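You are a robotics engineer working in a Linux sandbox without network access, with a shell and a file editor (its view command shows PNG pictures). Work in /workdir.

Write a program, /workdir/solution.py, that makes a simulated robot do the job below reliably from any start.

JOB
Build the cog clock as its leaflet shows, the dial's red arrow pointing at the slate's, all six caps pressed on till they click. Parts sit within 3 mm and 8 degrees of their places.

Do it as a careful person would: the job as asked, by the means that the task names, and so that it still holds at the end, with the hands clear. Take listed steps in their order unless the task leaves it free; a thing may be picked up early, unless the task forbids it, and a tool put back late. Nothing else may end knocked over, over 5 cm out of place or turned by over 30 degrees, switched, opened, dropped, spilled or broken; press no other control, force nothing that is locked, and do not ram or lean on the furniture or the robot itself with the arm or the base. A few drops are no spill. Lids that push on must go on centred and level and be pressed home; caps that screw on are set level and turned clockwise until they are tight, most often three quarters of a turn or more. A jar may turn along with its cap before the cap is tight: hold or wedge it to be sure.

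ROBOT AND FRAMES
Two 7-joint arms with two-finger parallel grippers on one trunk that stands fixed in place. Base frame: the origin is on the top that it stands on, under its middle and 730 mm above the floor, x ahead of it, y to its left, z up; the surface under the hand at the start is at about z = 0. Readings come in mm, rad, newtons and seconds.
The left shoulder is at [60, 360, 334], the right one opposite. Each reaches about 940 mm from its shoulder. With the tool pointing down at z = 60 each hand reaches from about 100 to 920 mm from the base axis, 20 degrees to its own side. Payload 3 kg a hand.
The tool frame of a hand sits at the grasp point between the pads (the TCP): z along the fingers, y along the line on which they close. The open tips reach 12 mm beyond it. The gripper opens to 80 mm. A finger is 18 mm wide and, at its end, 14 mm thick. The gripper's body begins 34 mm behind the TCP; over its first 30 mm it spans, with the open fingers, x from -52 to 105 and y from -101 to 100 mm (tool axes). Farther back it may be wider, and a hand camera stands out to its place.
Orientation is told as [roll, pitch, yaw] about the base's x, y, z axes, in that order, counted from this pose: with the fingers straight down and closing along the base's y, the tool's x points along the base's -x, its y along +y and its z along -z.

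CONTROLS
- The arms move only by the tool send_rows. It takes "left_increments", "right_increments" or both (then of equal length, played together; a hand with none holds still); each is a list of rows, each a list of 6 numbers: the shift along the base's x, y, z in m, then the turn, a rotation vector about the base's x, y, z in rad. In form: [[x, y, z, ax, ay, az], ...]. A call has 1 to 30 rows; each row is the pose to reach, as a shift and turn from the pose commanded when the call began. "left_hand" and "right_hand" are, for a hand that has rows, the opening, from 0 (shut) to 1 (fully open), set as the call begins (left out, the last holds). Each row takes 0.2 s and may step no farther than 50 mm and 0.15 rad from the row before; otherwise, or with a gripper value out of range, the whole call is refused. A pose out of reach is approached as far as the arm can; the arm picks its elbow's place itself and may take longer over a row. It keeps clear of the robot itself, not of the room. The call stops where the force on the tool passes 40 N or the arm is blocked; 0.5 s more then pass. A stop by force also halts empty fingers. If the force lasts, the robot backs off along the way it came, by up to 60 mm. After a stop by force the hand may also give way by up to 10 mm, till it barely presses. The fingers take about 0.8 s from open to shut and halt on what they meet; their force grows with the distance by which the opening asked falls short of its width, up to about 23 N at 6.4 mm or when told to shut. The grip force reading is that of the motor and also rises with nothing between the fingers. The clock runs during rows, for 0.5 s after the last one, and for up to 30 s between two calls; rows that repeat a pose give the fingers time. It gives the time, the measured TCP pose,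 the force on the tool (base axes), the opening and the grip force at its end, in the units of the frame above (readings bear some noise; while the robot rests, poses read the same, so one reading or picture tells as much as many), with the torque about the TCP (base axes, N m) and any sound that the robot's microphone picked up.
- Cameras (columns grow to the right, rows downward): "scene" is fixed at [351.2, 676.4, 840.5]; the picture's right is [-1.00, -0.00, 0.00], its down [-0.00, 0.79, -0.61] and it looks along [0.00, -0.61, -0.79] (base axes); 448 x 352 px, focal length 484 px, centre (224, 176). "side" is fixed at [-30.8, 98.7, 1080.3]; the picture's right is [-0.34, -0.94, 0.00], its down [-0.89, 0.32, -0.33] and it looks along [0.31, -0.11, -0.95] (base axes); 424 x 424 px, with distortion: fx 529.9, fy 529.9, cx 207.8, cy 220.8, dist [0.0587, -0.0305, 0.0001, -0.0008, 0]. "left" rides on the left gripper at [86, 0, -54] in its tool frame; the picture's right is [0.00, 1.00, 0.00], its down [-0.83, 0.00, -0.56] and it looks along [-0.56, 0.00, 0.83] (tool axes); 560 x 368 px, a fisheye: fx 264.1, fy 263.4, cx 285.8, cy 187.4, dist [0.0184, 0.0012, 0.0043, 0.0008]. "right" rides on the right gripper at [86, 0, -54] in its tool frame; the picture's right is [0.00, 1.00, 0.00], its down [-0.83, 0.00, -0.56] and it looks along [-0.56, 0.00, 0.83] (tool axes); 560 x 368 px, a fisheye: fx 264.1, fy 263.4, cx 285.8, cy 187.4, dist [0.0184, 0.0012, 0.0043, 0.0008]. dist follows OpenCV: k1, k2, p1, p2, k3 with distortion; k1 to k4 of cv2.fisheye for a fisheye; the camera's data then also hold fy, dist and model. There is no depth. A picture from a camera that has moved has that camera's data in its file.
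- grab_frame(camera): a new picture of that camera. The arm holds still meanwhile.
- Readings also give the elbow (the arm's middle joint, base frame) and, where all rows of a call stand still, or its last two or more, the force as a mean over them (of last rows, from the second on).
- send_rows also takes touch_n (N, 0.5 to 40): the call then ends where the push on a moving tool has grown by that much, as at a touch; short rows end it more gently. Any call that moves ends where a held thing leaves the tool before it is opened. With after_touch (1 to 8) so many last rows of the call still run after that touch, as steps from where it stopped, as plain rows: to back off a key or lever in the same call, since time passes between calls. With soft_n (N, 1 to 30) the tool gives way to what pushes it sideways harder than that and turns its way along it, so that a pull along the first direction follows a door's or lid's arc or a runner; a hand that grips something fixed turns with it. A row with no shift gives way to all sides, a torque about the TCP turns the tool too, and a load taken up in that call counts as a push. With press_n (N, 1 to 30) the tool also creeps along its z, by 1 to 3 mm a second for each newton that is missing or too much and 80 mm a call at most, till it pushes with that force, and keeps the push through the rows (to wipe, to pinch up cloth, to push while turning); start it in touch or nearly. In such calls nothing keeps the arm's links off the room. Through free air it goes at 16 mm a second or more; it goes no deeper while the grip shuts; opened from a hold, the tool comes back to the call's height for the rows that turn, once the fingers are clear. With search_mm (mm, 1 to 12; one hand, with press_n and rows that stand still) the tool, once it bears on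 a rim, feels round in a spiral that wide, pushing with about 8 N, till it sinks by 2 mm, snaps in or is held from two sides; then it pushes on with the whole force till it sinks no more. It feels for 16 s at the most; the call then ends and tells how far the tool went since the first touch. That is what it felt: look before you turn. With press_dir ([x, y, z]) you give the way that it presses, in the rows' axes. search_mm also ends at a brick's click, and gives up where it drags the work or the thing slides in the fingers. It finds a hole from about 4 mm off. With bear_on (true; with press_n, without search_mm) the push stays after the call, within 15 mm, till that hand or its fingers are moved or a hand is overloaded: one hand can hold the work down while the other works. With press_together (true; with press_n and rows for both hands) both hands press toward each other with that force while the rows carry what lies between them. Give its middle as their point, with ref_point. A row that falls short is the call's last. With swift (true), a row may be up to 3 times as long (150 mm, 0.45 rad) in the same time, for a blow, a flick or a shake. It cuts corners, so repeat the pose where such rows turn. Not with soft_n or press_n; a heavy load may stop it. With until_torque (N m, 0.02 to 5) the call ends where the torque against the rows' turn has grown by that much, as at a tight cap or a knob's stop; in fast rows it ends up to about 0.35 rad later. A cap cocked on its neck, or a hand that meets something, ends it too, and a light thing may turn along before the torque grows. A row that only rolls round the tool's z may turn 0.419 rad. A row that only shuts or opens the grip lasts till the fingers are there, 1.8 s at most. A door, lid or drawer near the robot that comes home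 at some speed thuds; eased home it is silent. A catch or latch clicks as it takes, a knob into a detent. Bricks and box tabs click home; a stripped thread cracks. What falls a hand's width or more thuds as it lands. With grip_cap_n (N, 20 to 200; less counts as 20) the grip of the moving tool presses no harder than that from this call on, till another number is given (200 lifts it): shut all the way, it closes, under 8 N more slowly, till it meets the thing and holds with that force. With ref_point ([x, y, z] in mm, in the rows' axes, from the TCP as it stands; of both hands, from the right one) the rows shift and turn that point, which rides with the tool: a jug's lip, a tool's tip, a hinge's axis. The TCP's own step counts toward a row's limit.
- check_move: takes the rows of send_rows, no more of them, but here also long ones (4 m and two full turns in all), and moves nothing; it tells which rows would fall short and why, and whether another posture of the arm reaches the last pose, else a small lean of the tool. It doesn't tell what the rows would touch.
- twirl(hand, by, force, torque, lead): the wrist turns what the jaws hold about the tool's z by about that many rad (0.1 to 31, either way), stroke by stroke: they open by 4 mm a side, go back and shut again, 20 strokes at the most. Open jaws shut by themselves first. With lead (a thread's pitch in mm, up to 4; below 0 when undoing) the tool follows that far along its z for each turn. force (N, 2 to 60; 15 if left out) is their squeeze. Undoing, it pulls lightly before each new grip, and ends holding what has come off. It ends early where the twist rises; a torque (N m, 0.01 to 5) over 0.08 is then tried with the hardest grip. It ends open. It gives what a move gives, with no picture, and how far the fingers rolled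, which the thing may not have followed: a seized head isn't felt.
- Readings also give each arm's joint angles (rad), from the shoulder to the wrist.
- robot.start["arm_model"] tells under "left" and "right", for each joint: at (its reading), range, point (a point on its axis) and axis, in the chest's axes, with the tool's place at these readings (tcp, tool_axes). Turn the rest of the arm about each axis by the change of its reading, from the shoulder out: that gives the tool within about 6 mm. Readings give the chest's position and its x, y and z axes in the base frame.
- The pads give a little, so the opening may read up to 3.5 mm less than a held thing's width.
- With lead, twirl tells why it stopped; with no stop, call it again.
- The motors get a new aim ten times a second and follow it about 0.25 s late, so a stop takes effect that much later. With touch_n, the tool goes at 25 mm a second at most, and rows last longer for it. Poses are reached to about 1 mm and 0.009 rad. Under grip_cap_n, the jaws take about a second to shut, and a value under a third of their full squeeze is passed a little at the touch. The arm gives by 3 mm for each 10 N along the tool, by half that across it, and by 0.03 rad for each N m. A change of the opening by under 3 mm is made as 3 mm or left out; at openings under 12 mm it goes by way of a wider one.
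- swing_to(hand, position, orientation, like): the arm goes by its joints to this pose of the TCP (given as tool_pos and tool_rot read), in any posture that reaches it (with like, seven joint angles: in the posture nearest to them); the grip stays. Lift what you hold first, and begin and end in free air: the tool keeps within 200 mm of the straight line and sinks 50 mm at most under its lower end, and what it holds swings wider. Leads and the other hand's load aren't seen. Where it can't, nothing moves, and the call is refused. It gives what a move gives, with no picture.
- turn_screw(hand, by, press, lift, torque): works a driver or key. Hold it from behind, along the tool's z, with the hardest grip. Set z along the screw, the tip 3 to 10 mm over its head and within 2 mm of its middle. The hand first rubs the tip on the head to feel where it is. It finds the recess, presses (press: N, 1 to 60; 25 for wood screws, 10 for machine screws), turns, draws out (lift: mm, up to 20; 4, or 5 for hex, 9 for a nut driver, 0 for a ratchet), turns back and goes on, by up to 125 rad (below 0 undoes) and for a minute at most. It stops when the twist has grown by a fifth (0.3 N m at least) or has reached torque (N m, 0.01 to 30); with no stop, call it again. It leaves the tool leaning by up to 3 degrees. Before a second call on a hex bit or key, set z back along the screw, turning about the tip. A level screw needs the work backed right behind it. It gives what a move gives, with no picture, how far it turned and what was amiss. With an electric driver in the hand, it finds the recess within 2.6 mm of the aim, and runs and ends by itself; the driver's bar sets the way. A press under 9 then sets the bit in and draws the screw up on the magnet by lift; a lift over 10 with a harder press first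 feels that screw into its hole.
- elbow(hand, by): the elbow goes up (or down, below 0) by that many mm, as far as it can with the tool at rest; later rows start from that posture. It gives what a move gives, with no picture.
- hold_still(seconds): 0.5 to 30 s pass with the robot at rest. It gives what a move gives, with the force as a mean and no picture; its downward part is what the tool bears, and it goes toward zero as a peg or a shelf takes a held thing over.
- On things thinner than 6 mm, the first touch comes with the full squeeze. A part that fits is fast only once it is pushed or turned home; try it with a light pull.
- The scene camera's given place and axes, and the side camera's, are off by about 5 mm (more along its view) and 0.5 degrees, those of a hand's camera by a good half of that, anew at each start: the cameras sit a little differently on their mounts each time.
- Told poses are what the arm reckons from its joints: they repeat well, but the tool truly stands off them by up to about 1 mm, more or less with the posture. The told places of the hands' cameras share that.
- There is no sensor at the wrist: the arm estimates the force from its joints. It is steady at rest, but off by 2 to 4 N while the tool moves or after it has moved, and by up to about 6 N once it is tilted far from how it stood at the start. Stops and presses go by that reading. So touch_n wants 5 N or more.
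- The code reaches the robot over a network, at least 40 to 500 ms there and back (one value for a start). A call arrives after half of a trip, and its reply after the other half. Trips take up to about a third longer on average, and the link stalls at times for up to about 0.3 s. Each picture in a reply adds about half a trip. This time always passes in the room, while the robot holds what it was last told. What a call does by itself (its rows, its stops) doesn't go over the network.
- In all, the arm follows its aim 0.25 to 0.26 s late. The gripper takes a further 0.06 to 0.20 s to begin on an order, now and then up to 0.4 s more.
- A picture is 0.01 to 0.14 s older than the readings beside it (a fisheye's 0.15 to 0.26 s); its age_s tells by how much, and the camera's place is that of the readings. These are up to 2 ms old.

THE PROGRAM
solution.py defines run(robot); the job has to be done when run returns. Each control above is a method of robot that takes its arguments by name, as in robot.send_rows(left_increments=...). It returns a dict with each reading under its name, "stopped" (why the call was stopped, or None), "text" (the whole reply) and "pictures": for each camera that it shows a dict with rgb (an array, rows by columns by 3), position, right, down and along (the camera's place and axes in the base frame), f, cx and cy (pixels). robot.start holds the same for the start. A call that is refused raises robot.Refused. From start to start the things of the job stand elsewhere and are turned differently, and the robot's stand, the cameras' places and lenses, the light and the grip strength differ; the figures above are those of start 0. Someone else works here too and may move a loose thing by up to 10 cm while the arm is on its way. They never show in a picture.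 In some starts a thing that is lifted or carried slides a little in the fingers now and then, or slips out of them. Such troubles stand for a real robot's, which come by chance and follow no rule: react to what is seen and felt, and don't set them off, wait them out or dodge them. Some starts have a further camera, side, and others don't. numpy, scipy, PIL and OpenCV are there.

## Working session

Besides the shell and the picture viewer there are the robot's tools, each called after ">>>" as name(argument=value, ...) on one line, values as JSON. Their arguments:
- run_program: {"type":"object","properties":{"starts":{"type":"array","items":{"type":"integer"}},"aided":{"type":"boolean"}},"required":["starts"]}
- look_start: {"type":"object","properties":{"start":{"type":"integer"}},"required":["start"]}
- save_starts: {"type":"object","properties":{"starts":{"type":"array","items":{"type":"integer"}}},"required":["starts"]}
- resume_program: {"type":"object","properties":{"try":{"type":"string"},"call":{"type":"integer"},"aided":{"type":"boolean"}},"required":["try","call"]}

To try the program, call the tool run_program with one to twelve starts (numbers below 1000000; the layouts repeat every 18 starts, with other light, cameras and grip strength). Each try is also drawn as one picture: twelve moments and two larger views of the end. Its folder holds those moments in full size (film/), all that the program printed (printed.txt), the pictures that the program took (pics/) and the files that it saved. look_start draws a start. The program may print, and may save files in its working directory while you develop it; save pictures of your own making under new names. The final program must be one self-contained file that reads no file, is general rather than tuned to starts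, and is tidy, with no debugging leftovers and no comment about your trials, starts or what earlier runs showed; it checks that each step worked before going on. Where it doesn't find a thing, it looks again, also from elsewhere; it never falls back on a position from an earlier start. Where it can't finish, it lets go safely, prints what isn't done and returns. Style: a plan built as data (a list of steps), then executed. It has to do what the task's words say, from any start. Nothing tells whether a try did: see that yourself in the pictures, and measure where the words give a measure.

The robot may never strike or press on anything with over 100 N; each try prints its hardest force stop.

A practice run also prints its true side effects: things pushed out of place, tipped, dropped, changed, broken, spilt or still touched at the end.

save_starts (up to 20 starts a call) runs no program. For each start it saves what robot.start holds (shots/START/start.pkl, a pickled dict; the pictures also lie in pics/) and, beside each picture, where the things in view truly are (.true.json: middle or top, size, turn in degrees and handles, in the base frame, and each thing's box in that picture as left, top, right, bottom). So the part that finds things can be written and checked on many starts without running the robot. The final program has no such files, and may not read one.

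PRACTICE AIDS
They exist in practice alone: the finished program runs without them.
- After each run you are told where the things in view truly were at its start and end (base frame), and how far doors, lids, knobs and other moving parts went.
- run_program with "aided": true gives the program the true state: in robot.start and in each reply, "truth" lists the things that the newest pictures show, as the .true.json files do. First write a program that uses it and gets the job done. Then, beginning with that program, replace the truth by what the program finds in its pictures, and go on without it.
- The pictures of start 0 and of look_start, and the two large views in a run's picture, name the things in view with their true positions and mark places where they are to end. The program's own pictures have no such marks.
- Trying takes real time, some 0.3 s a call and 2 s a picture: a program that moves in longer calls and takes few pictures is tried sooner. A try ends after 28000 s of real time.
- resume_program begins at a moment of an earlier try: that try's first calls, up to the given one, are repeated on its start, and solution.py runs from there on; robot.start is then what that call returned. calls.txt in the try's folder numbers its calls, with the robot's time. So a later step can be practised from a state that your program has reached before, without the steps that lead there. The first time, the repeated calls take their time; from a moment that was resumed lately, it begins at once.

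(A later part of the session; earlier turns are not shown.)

>>> run_program(starts=[10,11,12,13,14,15,16,17], aided=true)

```text
start 10: the program ran to its end; ended at 30 s after 22 calls; force stops 0; side effects: none; picture: runs/010_start10/film.png
truly, at the start (base frame, mm): slate plaque middle [397.0, -93.0, 52.0], turned 12.0 degrees; big brass wheel middle [344.0, 86.0, 18.0], turned 6.0 degrees; copper wheel middle [497.0, 187.0, 18.0], turned 2.0 degrees; short spacer middle [182.0, 313.0, 8.0], turned 94.0 degrees; big steel wheel middle [523.0, -344.0, 17.0], turned -45.0 degrees; teal wheel middle [422.0, -323.0, 18.0], turned 119.0 degrees; short spacer middle [257.0, 288.0, 17.0], turned 127.0 degrees; small brass wheel middle [353.0, 267.0, 18.0], turned 19.0 degrees; middle spacer middle [290.0, 403.0, 10.0], turned -54.0 degrees; tall spacer middle [299.0, 301.0, 27.0], turned 78.0 degrees; clock dial middle [307.0, -277.0, 18.0], turned 92.0 degrees; hour hand middle [237.0, 97.0, 17.0], turned -40.0 degrees; minute hand middle [136.0, -55.0, 5.0], turned 127.0 degrees; pearl cap middle [125.0, 136.0, 6.0], turned -97.0 degrees; pearl cap middle [205.0, -188.0, 18.0], turned 77.0 degrees; pearl cap middle [260.0, 231.0, 18.0], turned 53.0 degrees
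truly, at the end (base frame, mm): slate plaque middle [397.0, -93.0, 52.0], turned 12.0 degrees; big brass wheel middle [344.0, 86.0, 18.0], turned 6.0 degrees; copper wheel middle [497.0, 187.0, 18.0], turned 2.0 degrees; short spacer middle [182.0, 313.0, 8.0], turned 94.0 degrees; big steel wheel middle [523.0, -344.0, 17.0], turned -45.0 degrees; teal wheel middle [422.0, -323.0, 18.0], turned 119.0 degrees; short spacer middle [257.0, 288.0, 17.0], turned 127.0 degrees; small brass wheel middle [353.0, 267.0, 18.0], turned 19.0 degrees; middle spacer middle [290.0, 403.0, 10.0], turned -54.0 degrees; tall spacer middle [299.0, 301.0, 27.0], turned 78.0 degrees; clock dial middle [307.0, -277.0, 18.0], turned 92.0 degrees; hour hand middle [237.0, 97.0, 17.0], turned -40.0 degrees; minute hand middle [136.0, -55.0, 5.0], turned 127.0 degrees; pearl cap middle [125.0, 136.0, 6.0], turned -97.0 degrees; pearl cap middle [205.0, -188.0, 18.0], turned 77.0 degrees; pearl cap middle [260.0, 231.0, 18.0], turned 53.0 degrees

start 11: the program ran to its end; ended at 38 s after 22 calls; force stops 0; side effects: none; picture: runs/010_start11/film.png
truly, at the start (base frame, mm): slate plaque middle [365.0, 0.0, 52.0], turned -90.0 degrees; big brass wheel middle [445.0, 283.0, 18.0], turned 20.0 degrees; copper wheel middle [411.0, 187.0, 18.0], turned 106.0 degrees; short spacer middle [193.0, 174.0, 17.0], turned 23.0 degrees; big steel wheel middle [463.0, -350.0, 18.0], turned 78.0 degrees; teal wheel middle [462.0, -227.0, 18.0], turned -34.0 degrees; short spacer middle [228.0, 403.0, 5.0], turned 171.0 degrees; small brass wheel middle [492.0, 64.0, 18.0], turned -74.0 degrees; middle spacer middle [204.0, 283.0, 22.0], turned 118.0 degrees; tall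 spacer middle [215.0, 219.0, 27.0], turned 173.0 degrees; clock dial middle [335.0, -292.0, 18.0], turned -90.0 degrees; hour hand middle [203.0, -316.0, 17.0], turned -130.0 degrees; minute hand middle [205.0, -53.0, 17.0], turned -67.0 degrees; pearl cap middle [220.0, 125.0, 18.0], turned 61.0 degrees; pearl cap middle [181.0, -173.0, 6.0], turned 175.0 degrees; pearl cap middle [263.0, 193.0, 18.0], turned 103.0 degrees
truly, at the end (base frame, mm): slate plaque middle [365.0, 0.0, 52.0], turned -90.0 degrees; big brass wheel middle [445.0, 283.0, 18.0], turned 20.0 degrees; copper wheel middle [411.0, 187.0, 18.0], turned 106.0 degrees; short spacer middle [193.0, 174.0, 17.0], turned 23.0 degrees; big steel wheel middle [463.0, -350.0, 18.0], turned 78.0 degrees; teal wheel middle [462.0, -227.0, 18.0], turned -34.0 degrees; short spacer middle [228.0, 403.0, 5.0], turned 171.0 degrees; small brass wheel middle [492.0, 64.0, 18.0], turned -74.0 degrees; middle spacer middle [204.0, 283.0, 22.0], turned 118.0 degrees; tall spacer middle [215.0, 219.0, 27.0], turned 173.0 degrees; clock dial middle [335.0, -292.0, 18.0], turned -90.0 degrees; hour hand middle [203.0, -316.0, 17.0], turned -130.0 degrees; minute hand middle [205.0, -53.0, 17.0], turned -67.0 degrees; pearl cap middle [220.0, 125.0, 18.0], turned 61.0 degrees; pearl cap middle [181.0, -173.0, 6.0], turned 175.0 degrees; pearl cap middle [263.0, 193.0, 18.0], turned 103.0 degrees

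start 12: the program ran to its end; ended at 31 s after 22 calls; force stops 0; side effects: none; picture: runs/010_start12/film.png
truly, at the start (base frame, mm): slate plaque middle [365.0, -100.0, 52.0], turned -90.0 degrees; big brass wheel middle [530.0, 214.0, 16.0], turned -177.0 degrees; copper wheel middle [397.0, 77.0, 18.0], turned -25.0 degrees; short spacer middle [310.0, 48.0, 17.0], turned 55.0 degrees; big steel wheel middle [551.0, -424.0, 12.0], turned -35.0 degrees; teal wheel middle [483.0, -282.0, 18.0], turned -28.0 degrees; short spacer middle [255.0, 260.0, 17.0], turned -174.0 degrees; small brass wheel middle [374.0, 153.0, 18.0], turned 94.0 degrees; middle spacer middle [263.0, 196.0, 22.0], turned -103.0 degrees; tall spacer middle [303.0, 153.0, 27.0], turned -158.0 degrees; clock dial middle [322.0, -368.0, 18.0], turned -162.0 degrees; hour hand middle [213.0, -65.0, 17.0], turned 23.0 degrees; minute hand middle [242.0, -121.0, 17.0], turned -40.0 degrees; pearl cap middle [106.0, 35.0, 6.0], turned 135.0 degrees; pearl cap middle [202.0, -191.0, 18.0], turned -88.0 degrees; pearl cap middle [251.0, 107.0, 18.0], turned 84.0 degrees
truly, at the end (base frame, mm): slate plaque middle [365.0, -100.0, 52.0], turned -90.0 degrees; big brass wheel middle [530.0, 214.0, 16.0], turned -177.0 degrees; copper wheel middle [397.0, 77.0, 18.0], turned -25.0 degrees; short spacer middle [310.0, 48.0, 17.0], turned 55.0 degrees; big steel wheel middle [551.0, -424.0, 12.0], turned -35.0 degrees; teal wheel middle [483.0, -282.0, 18.0], turned -28.0 degrees; short spacer middle [255.0, 260.0, 17.0], turned -174.0 degrees; small brass wheel middle [374.0, 153.0, 18.0], turned 94.0 degrees; middle spacer middle [263.0, 196.0, 22.0], turned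 -103.0 degrees; tall spacer middle [303.0, 153.0, 27.0], turned -158.0 degrees; clock dial middle [322.0, -368.0, 18.0], turned -162.0 degrees; hour hand middle [213.0, -65.0, 17.0], turned 23.0 degrees; minute hand middle [242.0, -121.0, 17.0], turned -40.0 degrees; pearl cap middle [106.0, 35.0, 6.0], turned 135.0 degrees; pearl cap middle [202.0, -191.0, 18.0], turned -88.0 degrees; pearl cap middle [251.0, 107.0, 18.0], turned 84.0 degrees

start 13: the program ran to its end; ended at 29 s after 22 calls; force stops 0; side effects: none; picture: runs/010_start13/film.png
truly, at the start (base frame, mm): slate plaque middle [371.0, -111.0, 52.0], turned -159.0 degrees; big brass wheel middle [510.0, 204.0, 18.0], turned 94.0 degrees; copper wheel middle [365.0, 195.0, 18.0], turned -172.0 degrees; short spacer middle [200.0, 214.0, 17.0], turned 169.0 degrees; big steel wheel middle [442.0, -364.0, 18.0], turned 86.0 degrees; teal wheel middle [409.0, -279.0, 18.0], turned 177.0 degrees; short spacer middle [99.0, 61.0, 5.0], turned 6.0 degrees; small brass wheel middle [423.0, 59.0, 18.0], turned -57.0 degrees; middle spacer middle [163.0, 96.0, 10.0], turned -59.0 degrees; tall spacer middle [257.0, 304.0, 8.0], turned -4.0 degrees; clock dial middle [335.0, -392.0, 18.0], turned -90.0 degrees; hour hand middle [146.0, -427.0, 5.0], turned 83.0 degrees; minute hand middle [263.0, -500.0, 5.0], turned 146.0 degrees; pearl cap middle [181.0, 34.0, 6.0], turned 72.0 degrees; pearl cap middle [156.0, -177.0, 6.0], turned -134.0 degrees; pearl cap middle [239.0, 175.0, 18.0], turned 159.0 degrees
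truly, at the end (base frame, mm): slate plaque middle [371.0, -111.0, 52.0], turned -159.0 degrees; big brass wheel middle [510.0, 204.0, 18.0], turned 94.0 degrees; copper wheel middle [365.0, 195.0, 18.0], turned -172.0 degrees; short spacer middle [200.0, 214.0, 17.0], turned 169.0 degrees; big steel wheel middle [442.0, -364.0, 18.0], turned 86.0 degrees; teal wheel middle [409.0, -279.0, 18.0], turned 177.0 degrees; short spacer middle [99.0, 61.0, 5.0], turned 6.0 degrees; small brass wheel middle [423.0, 59.0, 18.0], turned -57.0 degrees; middle spacer middle [163.0, 96.0, 10.0], turned -59.0 degrees; tall spacer middle [257.0, 304.0, 8.0], turned -4.0 degrees; clock dial middle [335.0, -392.0, 18.0], turned -90.0 degrees; hour hand middle [146.0, -427.0, 5.0], turned 83.0 degrees; minute hand middle [263.0, -500.0, 5.0], turned 146.0 degrees; pearl cap middle [181.0, 34.0, 6.0], turned 72.0 degrees; pearl cap middle [156.0, -177.0, 6.0], turned -134.0 degrees; pearl cap middle [239.0, 175.0, 18.0], turned 159.0 degrees

start 14: the program ran to its end; ended at 30 s after 22 calls; force stops 0; side effects: none; picture: runs/010_start14/film.png
truly, at the start (base frame, mm): slate plaque middle [365.0, -50.0, 52.0], turned -90.0 degrees; big brass wheel middle [329.0, 142.0, 18.0], turned 49.0 degrees; copper wheel middle [475.0, 158.0, 18.0], turned 64.0 degrees; short spacer middle [251.0, 189.0, 17.0], turned -179.0 degrees; big steel wheel middle [489.0, -385.0, 18.0], turned 74.0 degrees; teal wheel middle [433.0, -224.0, 18.0], turned 37.0 degrees; short spacer middle [177.0, 210.0, 8.0], turned -88.0 degrees; small brass wheel middle [499.0, -15.0, 18.0], turned 72.0 degrees; middle spacer middle [282.0, 330.0, 10.0], turned -108.0 degrees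; tall spacer middle [164.0, 300.0, 8.0], turned 88.0 degrees; clock dial middle [335.0, -342.0, 18.0], turned -90.0 degrees; hour hand middle [187.0, -69.0, 16.0], turned -89.0 degrees; minute hand middle [326.0, -467.0, 5.0], turned 172.0 degrees; pearl cap middle [226.0, 61.0, 18.0], turned 10.0 degrees; pearl cap middle [204.0, -168.0, 18.0], turned 23.0 degrees; pearl cap middle [227.0, 132.0, 18.0], turned -58.0 degrees
truly, at the end (base frame, mm): slate plaque middle [365.0, -50.0, 52.0], turned -90.0 degrees; big brass wheel middle [329.0, 142.0, 18.0], turned 49.0 degrees; copper wheel middle [475.0, 158.0, 18.0], turned 64.0 degrees; short spacer middle [251.0, 189.0, 17.0], turned -179.0 degrees; big steel wheel middle [489.0, -385.0, 18.0], turned 74.0 degrees; teal wheel middle [433.0, -224.0, 18.0], turned 37.0 degrees; short spacer middle [177.0, 210.0, 8.0], turned -88.0 degrees; small brass wheel middle [499.0, -15.0, 18.0], turned 72.0 degrees; middle spacer middle [282.0, 330.0, 10.0], turned -108.0 degrees; tall spacer middle [164.0, 300.0, 8.0], turned 88.0 degrees; clock dial middle [335.0, -342.0, 18.0], turned -90.0 degrees; hour hand middle [187.0, -69.0, 16.0], turned -89.0 degrees; minute hand middle [326.0, -467.0, 5.0], turned 172.0 degrees; pearl cap middle [226.0, 61.0, 18.0], turned 10.0 degrees; pearl cap middle [204.0, -168.0, 18.0], turned 23.0 degrees; pearl cap middle [227.0, 132.0, 18.0], turned -58.0 degrees

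start 15: the program ran to its end; ended at 36 s after 22 calls; force stops 0; side effects: none; picture: runs/010_start15/film.png
truly, at the start (base frame, mm): slate plaque middle [375.0, 34.0, 52.0], turned -172.0 degrees; big brass wheel middle [450.0, 310.0, 18.0], turned -90.0 degrees; copper wheel middle [485.0, 209.0, 18.0], turned -29.0 degrees; short spacer middle [206.0, 217.0, 17.0], turned 42.0 degrees; big steel wheel middle [476.0, -333.0, 18.0], turned -107.0 degrees; teal wheel middle [442.0, -197.0, 18.0], turned 170.0 degrees; short spacer middle [282.0, 384.0, 8.0], turned -179.0 degrees; small brass wheel middle [363.0, 234.0, 18.0], turned 143.0 degrees; middle spacer middle [244.0, 303.0, 22.0], turned -13.0 degrees; tall spacer middle [287.0, 229.0, 27.0], turned 86.0 degrees; clock dial middle [335.0, -292.0, 18.0], turned -90.0 degrees; hour hand middle [195.0, -309.0, 17.0], turned 113.0 degrees; minute hand middle [98.0, -118.0, 5.0], turned 149.0 degrees; pearl cap middle [200.0, 152.0, 18.0], turned 175.0 degrees; pearl cap middle [197.0, -175.0, 18.0], turned -68.0 degrees; pearl cap middle [254.0, 245.0, 18.0], turned 73.0 degrees
truly, at the end (base frame, mm): slate plaque middle [375.0, 34.0, 52.0], turned -172.0 degrees; big brass wheel middle [450.0, 310.0, 18.0], turned -90.0 degrees; copper wheel middle [485.0, 209.0, 18.0], turned -29.0 degrees; short spacer middle [206.0, 217.0, 17.0], turned 42.0 degrees; big steel wheel middle [476.0, -333.0, 18.0], turned -107.0 degrees; teal wheel middle [442.0, -197.0, 18.0], turned 170.0 degrees; short spacer middle [282.0, 384.0, 8.0], turned -179.0 degrees; small brass wheel middle [363.0, 234.0, 18.0], turned 143.0 degrees; middle spacer middle [244.0, 303.0, 22.0], turned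 -13.0 degrees; tall spacer middle [287.0, 229.0, 27.0], turned 86.0 degrees; clock dial middle [335.0, -292.0, 18.0], turned -90.0 degrees; hour hand middle [195.0, -309.0, 17.0], turned 113.0 degrees; minute hand middle [98.0, -118.0, 5.0], turned 149.0 degrees; pearl cap middle [200.0, 152.0, 18.0], turned 175.0 degrees; pearl cap middle [197.0, -175.0, 18.0], turned -68.0 degrees; pearl cap middle [254.0, 245.0, 18.0], turned 73.0 degrees

start 16: the program ran to its end; ended at 30 s after 22 calls; force stops 0; side effects: none; picture: runs/010_start16/film.png
truly, at the start (base frame, mm): slate plaque middle [365.0, 0.0, 52.0], turned -90.0 degrees; big brass wheel middle [525.0, 315.0, 17.0], turned 86.0 degrees; copper wheel middle [397.0, 298.0, 18.0], turned -34.0 degrees; short spacer middle [306.0, 165.0, 17.0], turned -23.0 degrees; big steel wheel middle [475.0, -289.0, 18.0], turned -5.0 degrees; teal wheel middle [437.0, -179.0, 18.0], turned 147.0 degrees; short spacer middle [152.0, 198.0, 5.0], turned -173.0 degrees; small brass wheel middle [333.0, 223.0, 18.0], turned -90.0 degrees; middle spacer middle [141.0, 233.0, 10.0], turned 43.0 degrees; tall spacer middle [176.0, 337.0, 15.0], turned 57.0 degrees; clock dial middle [328.0, -332.0, 18.0], turned 129.0 degrees; hour hand middle [118.0, -21.0, 5.0], turned 128.0 degrees; minute hand middle [99.0, -118.0, 5.0], turned 168.0 degrees; pearl cap middle [203.0, 186.0, 18.0], turned -170.0 degrees; pearl cap middle [173.0, -138.0, 6.0], turned 169.0 degrees; pearl cap middle [237.0, 220.0, 18.0], turned -90.0 degrees
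truly, at the end (base frame, mm): slate plaque middle [365.0, 0.0, 52.0], turned -90.0 degrees; big brass wheel middle [525.0, 315.0, 17.0], turned 86.0 degrees; copper wheel middle [397.0, 298.0, 18.0], turned -34.0 degrees; short spacer middle [306.0, 165.0, 17.0], turned -23.0 degrees; big steel wheel middle [475.0, -289.0, 18.0], turned -5.0 degrees; teal wheel middle [437.0, -179.0, 18.0], turned 147.0 degrees; short spacer middle [152.0, 198.0, 5.0], turned -173.0 degrees; small brass wheel middle [333.0, 223.0, 18.0], turned -90.0 degrees; middle spacer middle [141.0, 233.0, 10.0], turned 43.0 degrees; tall spacer middle [176.0, 337.0, 15.0], turned 57.0 degrees; clock dial middle [328.0, -332.0, 18.0], turned 129.0 degrees; hour hand middle [118.0, -21.0, 5.0], turned 128.0 degrees; minute hand middle [99.0, -118.0, 5.0], turned 168.0 degrees; pearl cap middle [203.0, 186.0, 18.0], turned -170.0 degrees; pearl cap middle [173.0, -138.0, 6.0], turned 169.0 degrees; pearl cap middle [237.0, 220.0, 18.0], turned -90.0 degrees

start 17: the program ran to its end; ended at 32 s after 22 calls; force stops 0; side effects: none; picture: runs/010_start17/film.png
truly, at the start (base frame, mm): slate plaque middle [315.0, -50.0, 52.0], turned -90.0 degrees; big brass wheel middle [421.0, 239.0, 18.0], turned 24.0 degrees; copper wheel middle [446.0, 145.0, 18.0], turned -97.0 degrees; short spacer middle [178.0, 112.0, 17.0], turned 108.0 degrees; big steel wheel middle [403.0, -393.0, 18.0], turned -11.0 degrees; teal wheel middle [427.0, -215.0, 18.0], turned 65.0 degrees; short spacer middle [148.0, 243.0, 17.0], turned 157.0 degrees; small brass wheel middle [309.0, 158.0, 18.0], turned 157.0 degrees; middle spacer middle [248.0, 120.0, 22.0], turned -56.0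 degrees; tall spacer middle [96.0, 257.0, 15.0], turned -123.0 degrees; clock dial middle [285.0, -342.0, 18.0], turned -90.0 degrees; hour hand middle [173.0, -379.0, 17.0], turned 37.0 degrees; minute hand middle [153.0, -52.0, 17.0], turned 122.0 degrees; pearl cap middle [96.0, 77.0, 6.0], turned 122.0 degrees; pearl cap middle [120.0, -222.0, 6.0], turned -175.0 degrees; pearl cap middle [149.0, 190.0, 18.0], turned -31.0 degrees
truly, at the end (base frame, mm): slate plaque middle [315.0, -50.0, 52.0], turned -90.0 degrees; big brass wheel middle [421.0, 239.0, 18.0], turned 24.0 degrees; copper wheel middle [446.0, 145.0, 18.0], turned -97.0 degrees; short spacer middle [178.0, 112.0, 17.0], turned 108.0 degrees; big steel wheel middle [403.0, -393.0, 18.0], turned -11.0 degrees; teal wheel middle [427.0, -215.0, 18.0], turned 65.0 degrees; short spacer middle [148.0, 243.0, 17.0], turned 157.0 degrees; small brass wheel middle [309.0, 158.0, 18.0], turned 157.0 degrees; middle spacer middle [248.0, 120.0, 22.0], turned -56.0 degrees; tall spacer middle [96.0, 257.0, 15.0], turned -123.0 degrees; clock dial middle [285.0, -342.0, 18.0], turned -90.0 degrees; hour hand middle [173.0, -379.0, 17.0], turned 37.0 degrees; minute hand middle [153.0, -52.0, 17.0], turned 122.0 degrees; pearl cap middle [96.0, 77.0, 6.0], turned 122.0 degrees; pearl cap middle [120.0, -222.0, 6.0], turned -175.0 degrees; pearl cap middle [149.0, 190.0, 18.0], turned -31.0 degrees
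```

```bash
cd /workdir; ls; ls dev runs; cat dev/geo.py; cat dev/mot.py; cat solution.py | tail -50
```

```text
dev
pics
runs
shots
solution.py
start0
view
dev:
ba_slate.py
geo.py
mot.py
sheet.py
truth_tab.py

runs:
002_start1
003_start1
004_start1
005_start1
006_start9
007_start1
008_start1
008_start9
009_start0
009_start2
009_start3
009_start4
009_start5
009_start6
009_start7
009_start8
010_start10
010_start11
010_start12
010_start13
010_start14
010_start15
010_start16
010_start17
import numpy as np, cv2, json, pickle
from scipy.spatial.transform import Rotation as Rot
R0=np.diag([-1.,1.,-1.])
class Cam:
    def __init__(s,p):
        s.rgb=p.get('rgb'); s.pos=np.array(p['position'],float)
        R=np.array([p['right'],p['down'],p['along']],float)
        u,_,v=np.linalg.svd(R); s.R=u@v
        s.fx=p['f']; s.fy=p.get('fy',p['f']); s.cx=p['cx']; s.cy=p['cy']
        s.model=p.get('model'); s.d=np.array(p.get('dist',[0,0,0,0,0]),float)
    def proj(s,P):
        P=np.asarray(P,float); q=(P-s.pos)@s.R.T
        x,y,z=q[...,0],q[...,1],q[...,2]
        if s.model=='fisheye':
            r=np.hypot(x,y)+1e-12; t=np.arctan2(r,z); t2=t*t
            td=t*(1+t2*(s.d[0]+t2*(s.d[1]+t2*(s.d[2]+t2*s.d[3]))))
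            a,b=x/r*td,y/r*td
        else:
            a,b=x/z,y/z; r2=a*a+b*b; k1,k2,p1,p2,k3=s.d
            g=1+r2*(k1+r2*(k2+r2*k3))
            a,b=a*g+2*p1*a*b+p2*(r2+2*a*a), b*g+p1*(r2+2*b*b)+2*p2*a*b
        return np.stack([s.cx+s.fx*a,s.cy+s.fy*b],-1)
    def ray(s,px):
        px=np.asarray(px,float); a=(px[...,0]-s.cx)/s.fx; b=(px[...,1]-s.cy)/s.fy
        if s.model=='fisheye':
            td=np.hypot(a,b)+1e-12; t=td.copy()
            for _ in range(12):
                t2=t*t; t=td/(1+t2*(s.d[0]+t2*(s.d[1]+t2*(s.d[2]+t2*s.d[3]))))
            q=np.stack([a/td*np.sin(t),b/td*np.sin(t),np.cos(t)],-1)
        else:
            x,y=a.copy(),b.copy(); k1,k2,p1,p2,k3=s.d
            for _ in range(10):
                r2=x*x+y*y; g=1+r2*(k1+r2*(k2+r2*k3))
                x,y=(a-2*p1*x*y-p2*(r2+2*x*x))/g,(b-p1*(r2+2*y*y)-2*p2*x*y)/g
            q=np.stack([x,y,np.ones_like(x)],-1); q/=np.linalg.norm(q,axis=-1,keepdims=True)
        return q@s.R
    def hit(s,px,z):
        d=s.ray(px); return s.pos+d*((z-s.pos[2])/d[...,2])[...,None]
def load(path):
    p=json.load(open(path+'.json')); p['rgb']=cv2.imread(path+'.png')[...,::-1].copy(); return Cam(p)
def tri(cams,pxs):
    A=np.zeros((3,3));b=np.zeros(3)
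    for c,p in zip(cams,pxs):
        d=c.ray(np.array(p,float)); M=np.eye(3)-np.outer(d,d); A+=M; b+=M@c.pos
    return np.linalg.solve(A,b)
def rpy(r,p,y): return Rot.from_euler('xyz',[r,p,y]).as_matrix()@R0
def rect(cam,P,eu,ev,ur,vr,s=6,grid=10,gain=None,lab=True):
    a,b=np.meshgrid(np.arange(ur[0],ur[1],1/s),np.arange(vr[0],vr[1],1/s))
    px=cam.proj(np.array(P,float)+a[...,None]*np.array(eu,float)+b[...,None]*np.array(ev,float)).astype(np.float32)
    t=cv2.remap(cam.rgb,px[...,0],px[...,1],cv2.INTER_CUBIC)
    if gain: t=(255*(t/255.)**gain).astype(np.uint8)
    t=np.ascontiguousarray(t)
    if grid:
        for u in range(int(np.ceil(ur[0]/grid))*grid,int(ur[1]),grid):
            for v in range(int(np.ceil(vr[0]/grid))*grid,int(vr[1]),grid):
                cv2.drawMarker(t,(int((u-ur[0])*s),int((v-vr[0])*s)),(255,0,0) if u==0 or v==0 else (0,255,255),cv2.MARKER_CROSS,5)
            if lab: cv2.putText(t,str(u),(int((u-ur[0])*s)-8,12),0,0.4,(255,255,0))
        for v in range(int(np.ceil(vr[0]/grid))*grid,int(vr[1]),grid):
            if lab: cv2.putText(t,str(v),(2,int((v-vr[0])*s)+4),0,0.4,(255,255,0))
    return t
def save(path,im): cv2.imwrite(path,np.ascontiguousarray(im[...,::-1]))
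import numpy as np, pickle
from scipy.spatial.transform import Rotation as Rot
R0=np.diag([-1.,1.,-1.])
def rpy(r,p,y): return Rot.from_euler('xyz',[r,p,y]).as_matrix()@R0
class M:
    def __init__(s,robot): s.r=robot; s.last=robot.start
    def pose(s,h): return np.array(s.last[h+'_tool_pos']),rpy(*s.last[h+'_tool_rot'])
    def go(s,h,pos,R=None,grip=None,step=40,hold=1,**kw):
        p,Rc=s.pose(h); d=(np.array(pos,float)-p); w=np.zeros(3) if R is None else Rot.from_matrix(R@Rc.T).as_rotvec()
        n=int(max(1,np.ceil(np.linalg.norm(d)/step),np.ceil(np.linalg.norm(w)/0.14)))
        rows=[list(map(float,list(d*(i+1)/n/1000)+list(w*(i+1)/n))) for i in range(n)]
        rows+= [rows[-1]]*min(hold,30-n)
        a={h+'_increments':rows}
        if grip is not None: a[h+'_hand']=grip
        s.last=s.r.send_rows(**a,**kw)
        p2,R2=s.pose(h)
        print(h,'go',np.round(pos,1),'->',p2,'rot',s.last[h+'_tool_rot'],'F',s.last[h+'_contact_force'],'w',s.last[h+'_gripper_width'],s.last[h+'_grasp_force'],'stop',s.last['stopped'],'t',s.last['time'],list(s.last.get('pictures',{})))
        return s.last
    def pic(s,c):
        o=s.r.grab_frame(camera=c); return o
import numpy as np, pickle
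from scipy.spatial.transform import Rotation as Rot
R0=np.diag([-1.,1.,-1.])
def rpy(r,p,y): return Rot.from_euler('xyz',[r,p,y]).as_matrix()@R0
class M:
    def __init__(s,robot): s.r=robot; s.last=robot.start
    def pose(s,h): return np.array(s.last[h+'_tool_pos']),rpy(*s.last[h+'_tool_rot'])
    def go(s,h,pos,R=None,grip=None,step=40,hold=1,**kw):
        p,Rc=s.pose(h); d=(np.array(pos,float)-p); w=np.zeros(3) if R is None else Rot.from_matrix(R@Rc.T).as_rotvec()
        n=int(max(1,np.ceil(np.linalg.norm(d)/step),np.ceil(np.linalg.norm(w)/0.14)))
        rows=[list(map(float,list(d*(i+1)/n/1000)+list(w*(i+1)/n))) for i in range(n)]
        rows+= [rows[-1]]*min(hold,30-n)
        a={h+'_increments':rows}
        if grip is not None: a[h+'_hand']=grip
        s.last=s.r.send_rows(**a,**kw)
        p2,R2=s.pose(h)
        if 0: print(h,'go',np.round(pos,1),'->',p2,'rot',s.last[h+'_tool_rot'],'F',s.last[h+'_contact_force'],'w',s.last[h+'_gripper_width'],s.last[h+'_grasp_force'],'stop',s.last['stopped'],'t',s.last['time'],list(s.last.get('pictures',{})))
        return s.last
    def pic(s,c):
        o=s.r.grab_frame(camera=c); return o
def run(robot):
    m=M(robot)
    def look(h,cam,yaw,pitch):
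        R=rpy(0,pitch,yaw); o=m.go(h,np.array(cam)-R@[86,0,-54],R,hold=1); m.pic(h)
    m.go('left',np.array(robot.start['left_tool_pos'])*[0,1,0]+[450,0,330])
    m.go('right',[450,-400,330])
    look('left',[420,280,330],0,0.594)
    look('left',[420,20,300],0,0.594)
    look('left',[330,60,260],-0.8,0.45)
    look('left',[190,150,330],-1.57,0.594)
    m.go('left',[400,250,300],rpy(0,0.3,-0.5))
    m.go('left',[400,420,330],rpy(0,0,0))
    look('right',[420,-330,330],0,0.594)
    look('right',[420,-90,300],0,0.594)
    look('right',[330,-100,260],0.8,0.45)
    look('right',[190,-190,330],1.57,0.594)
    look('right',[220,100,300],1.57,0.45)
```

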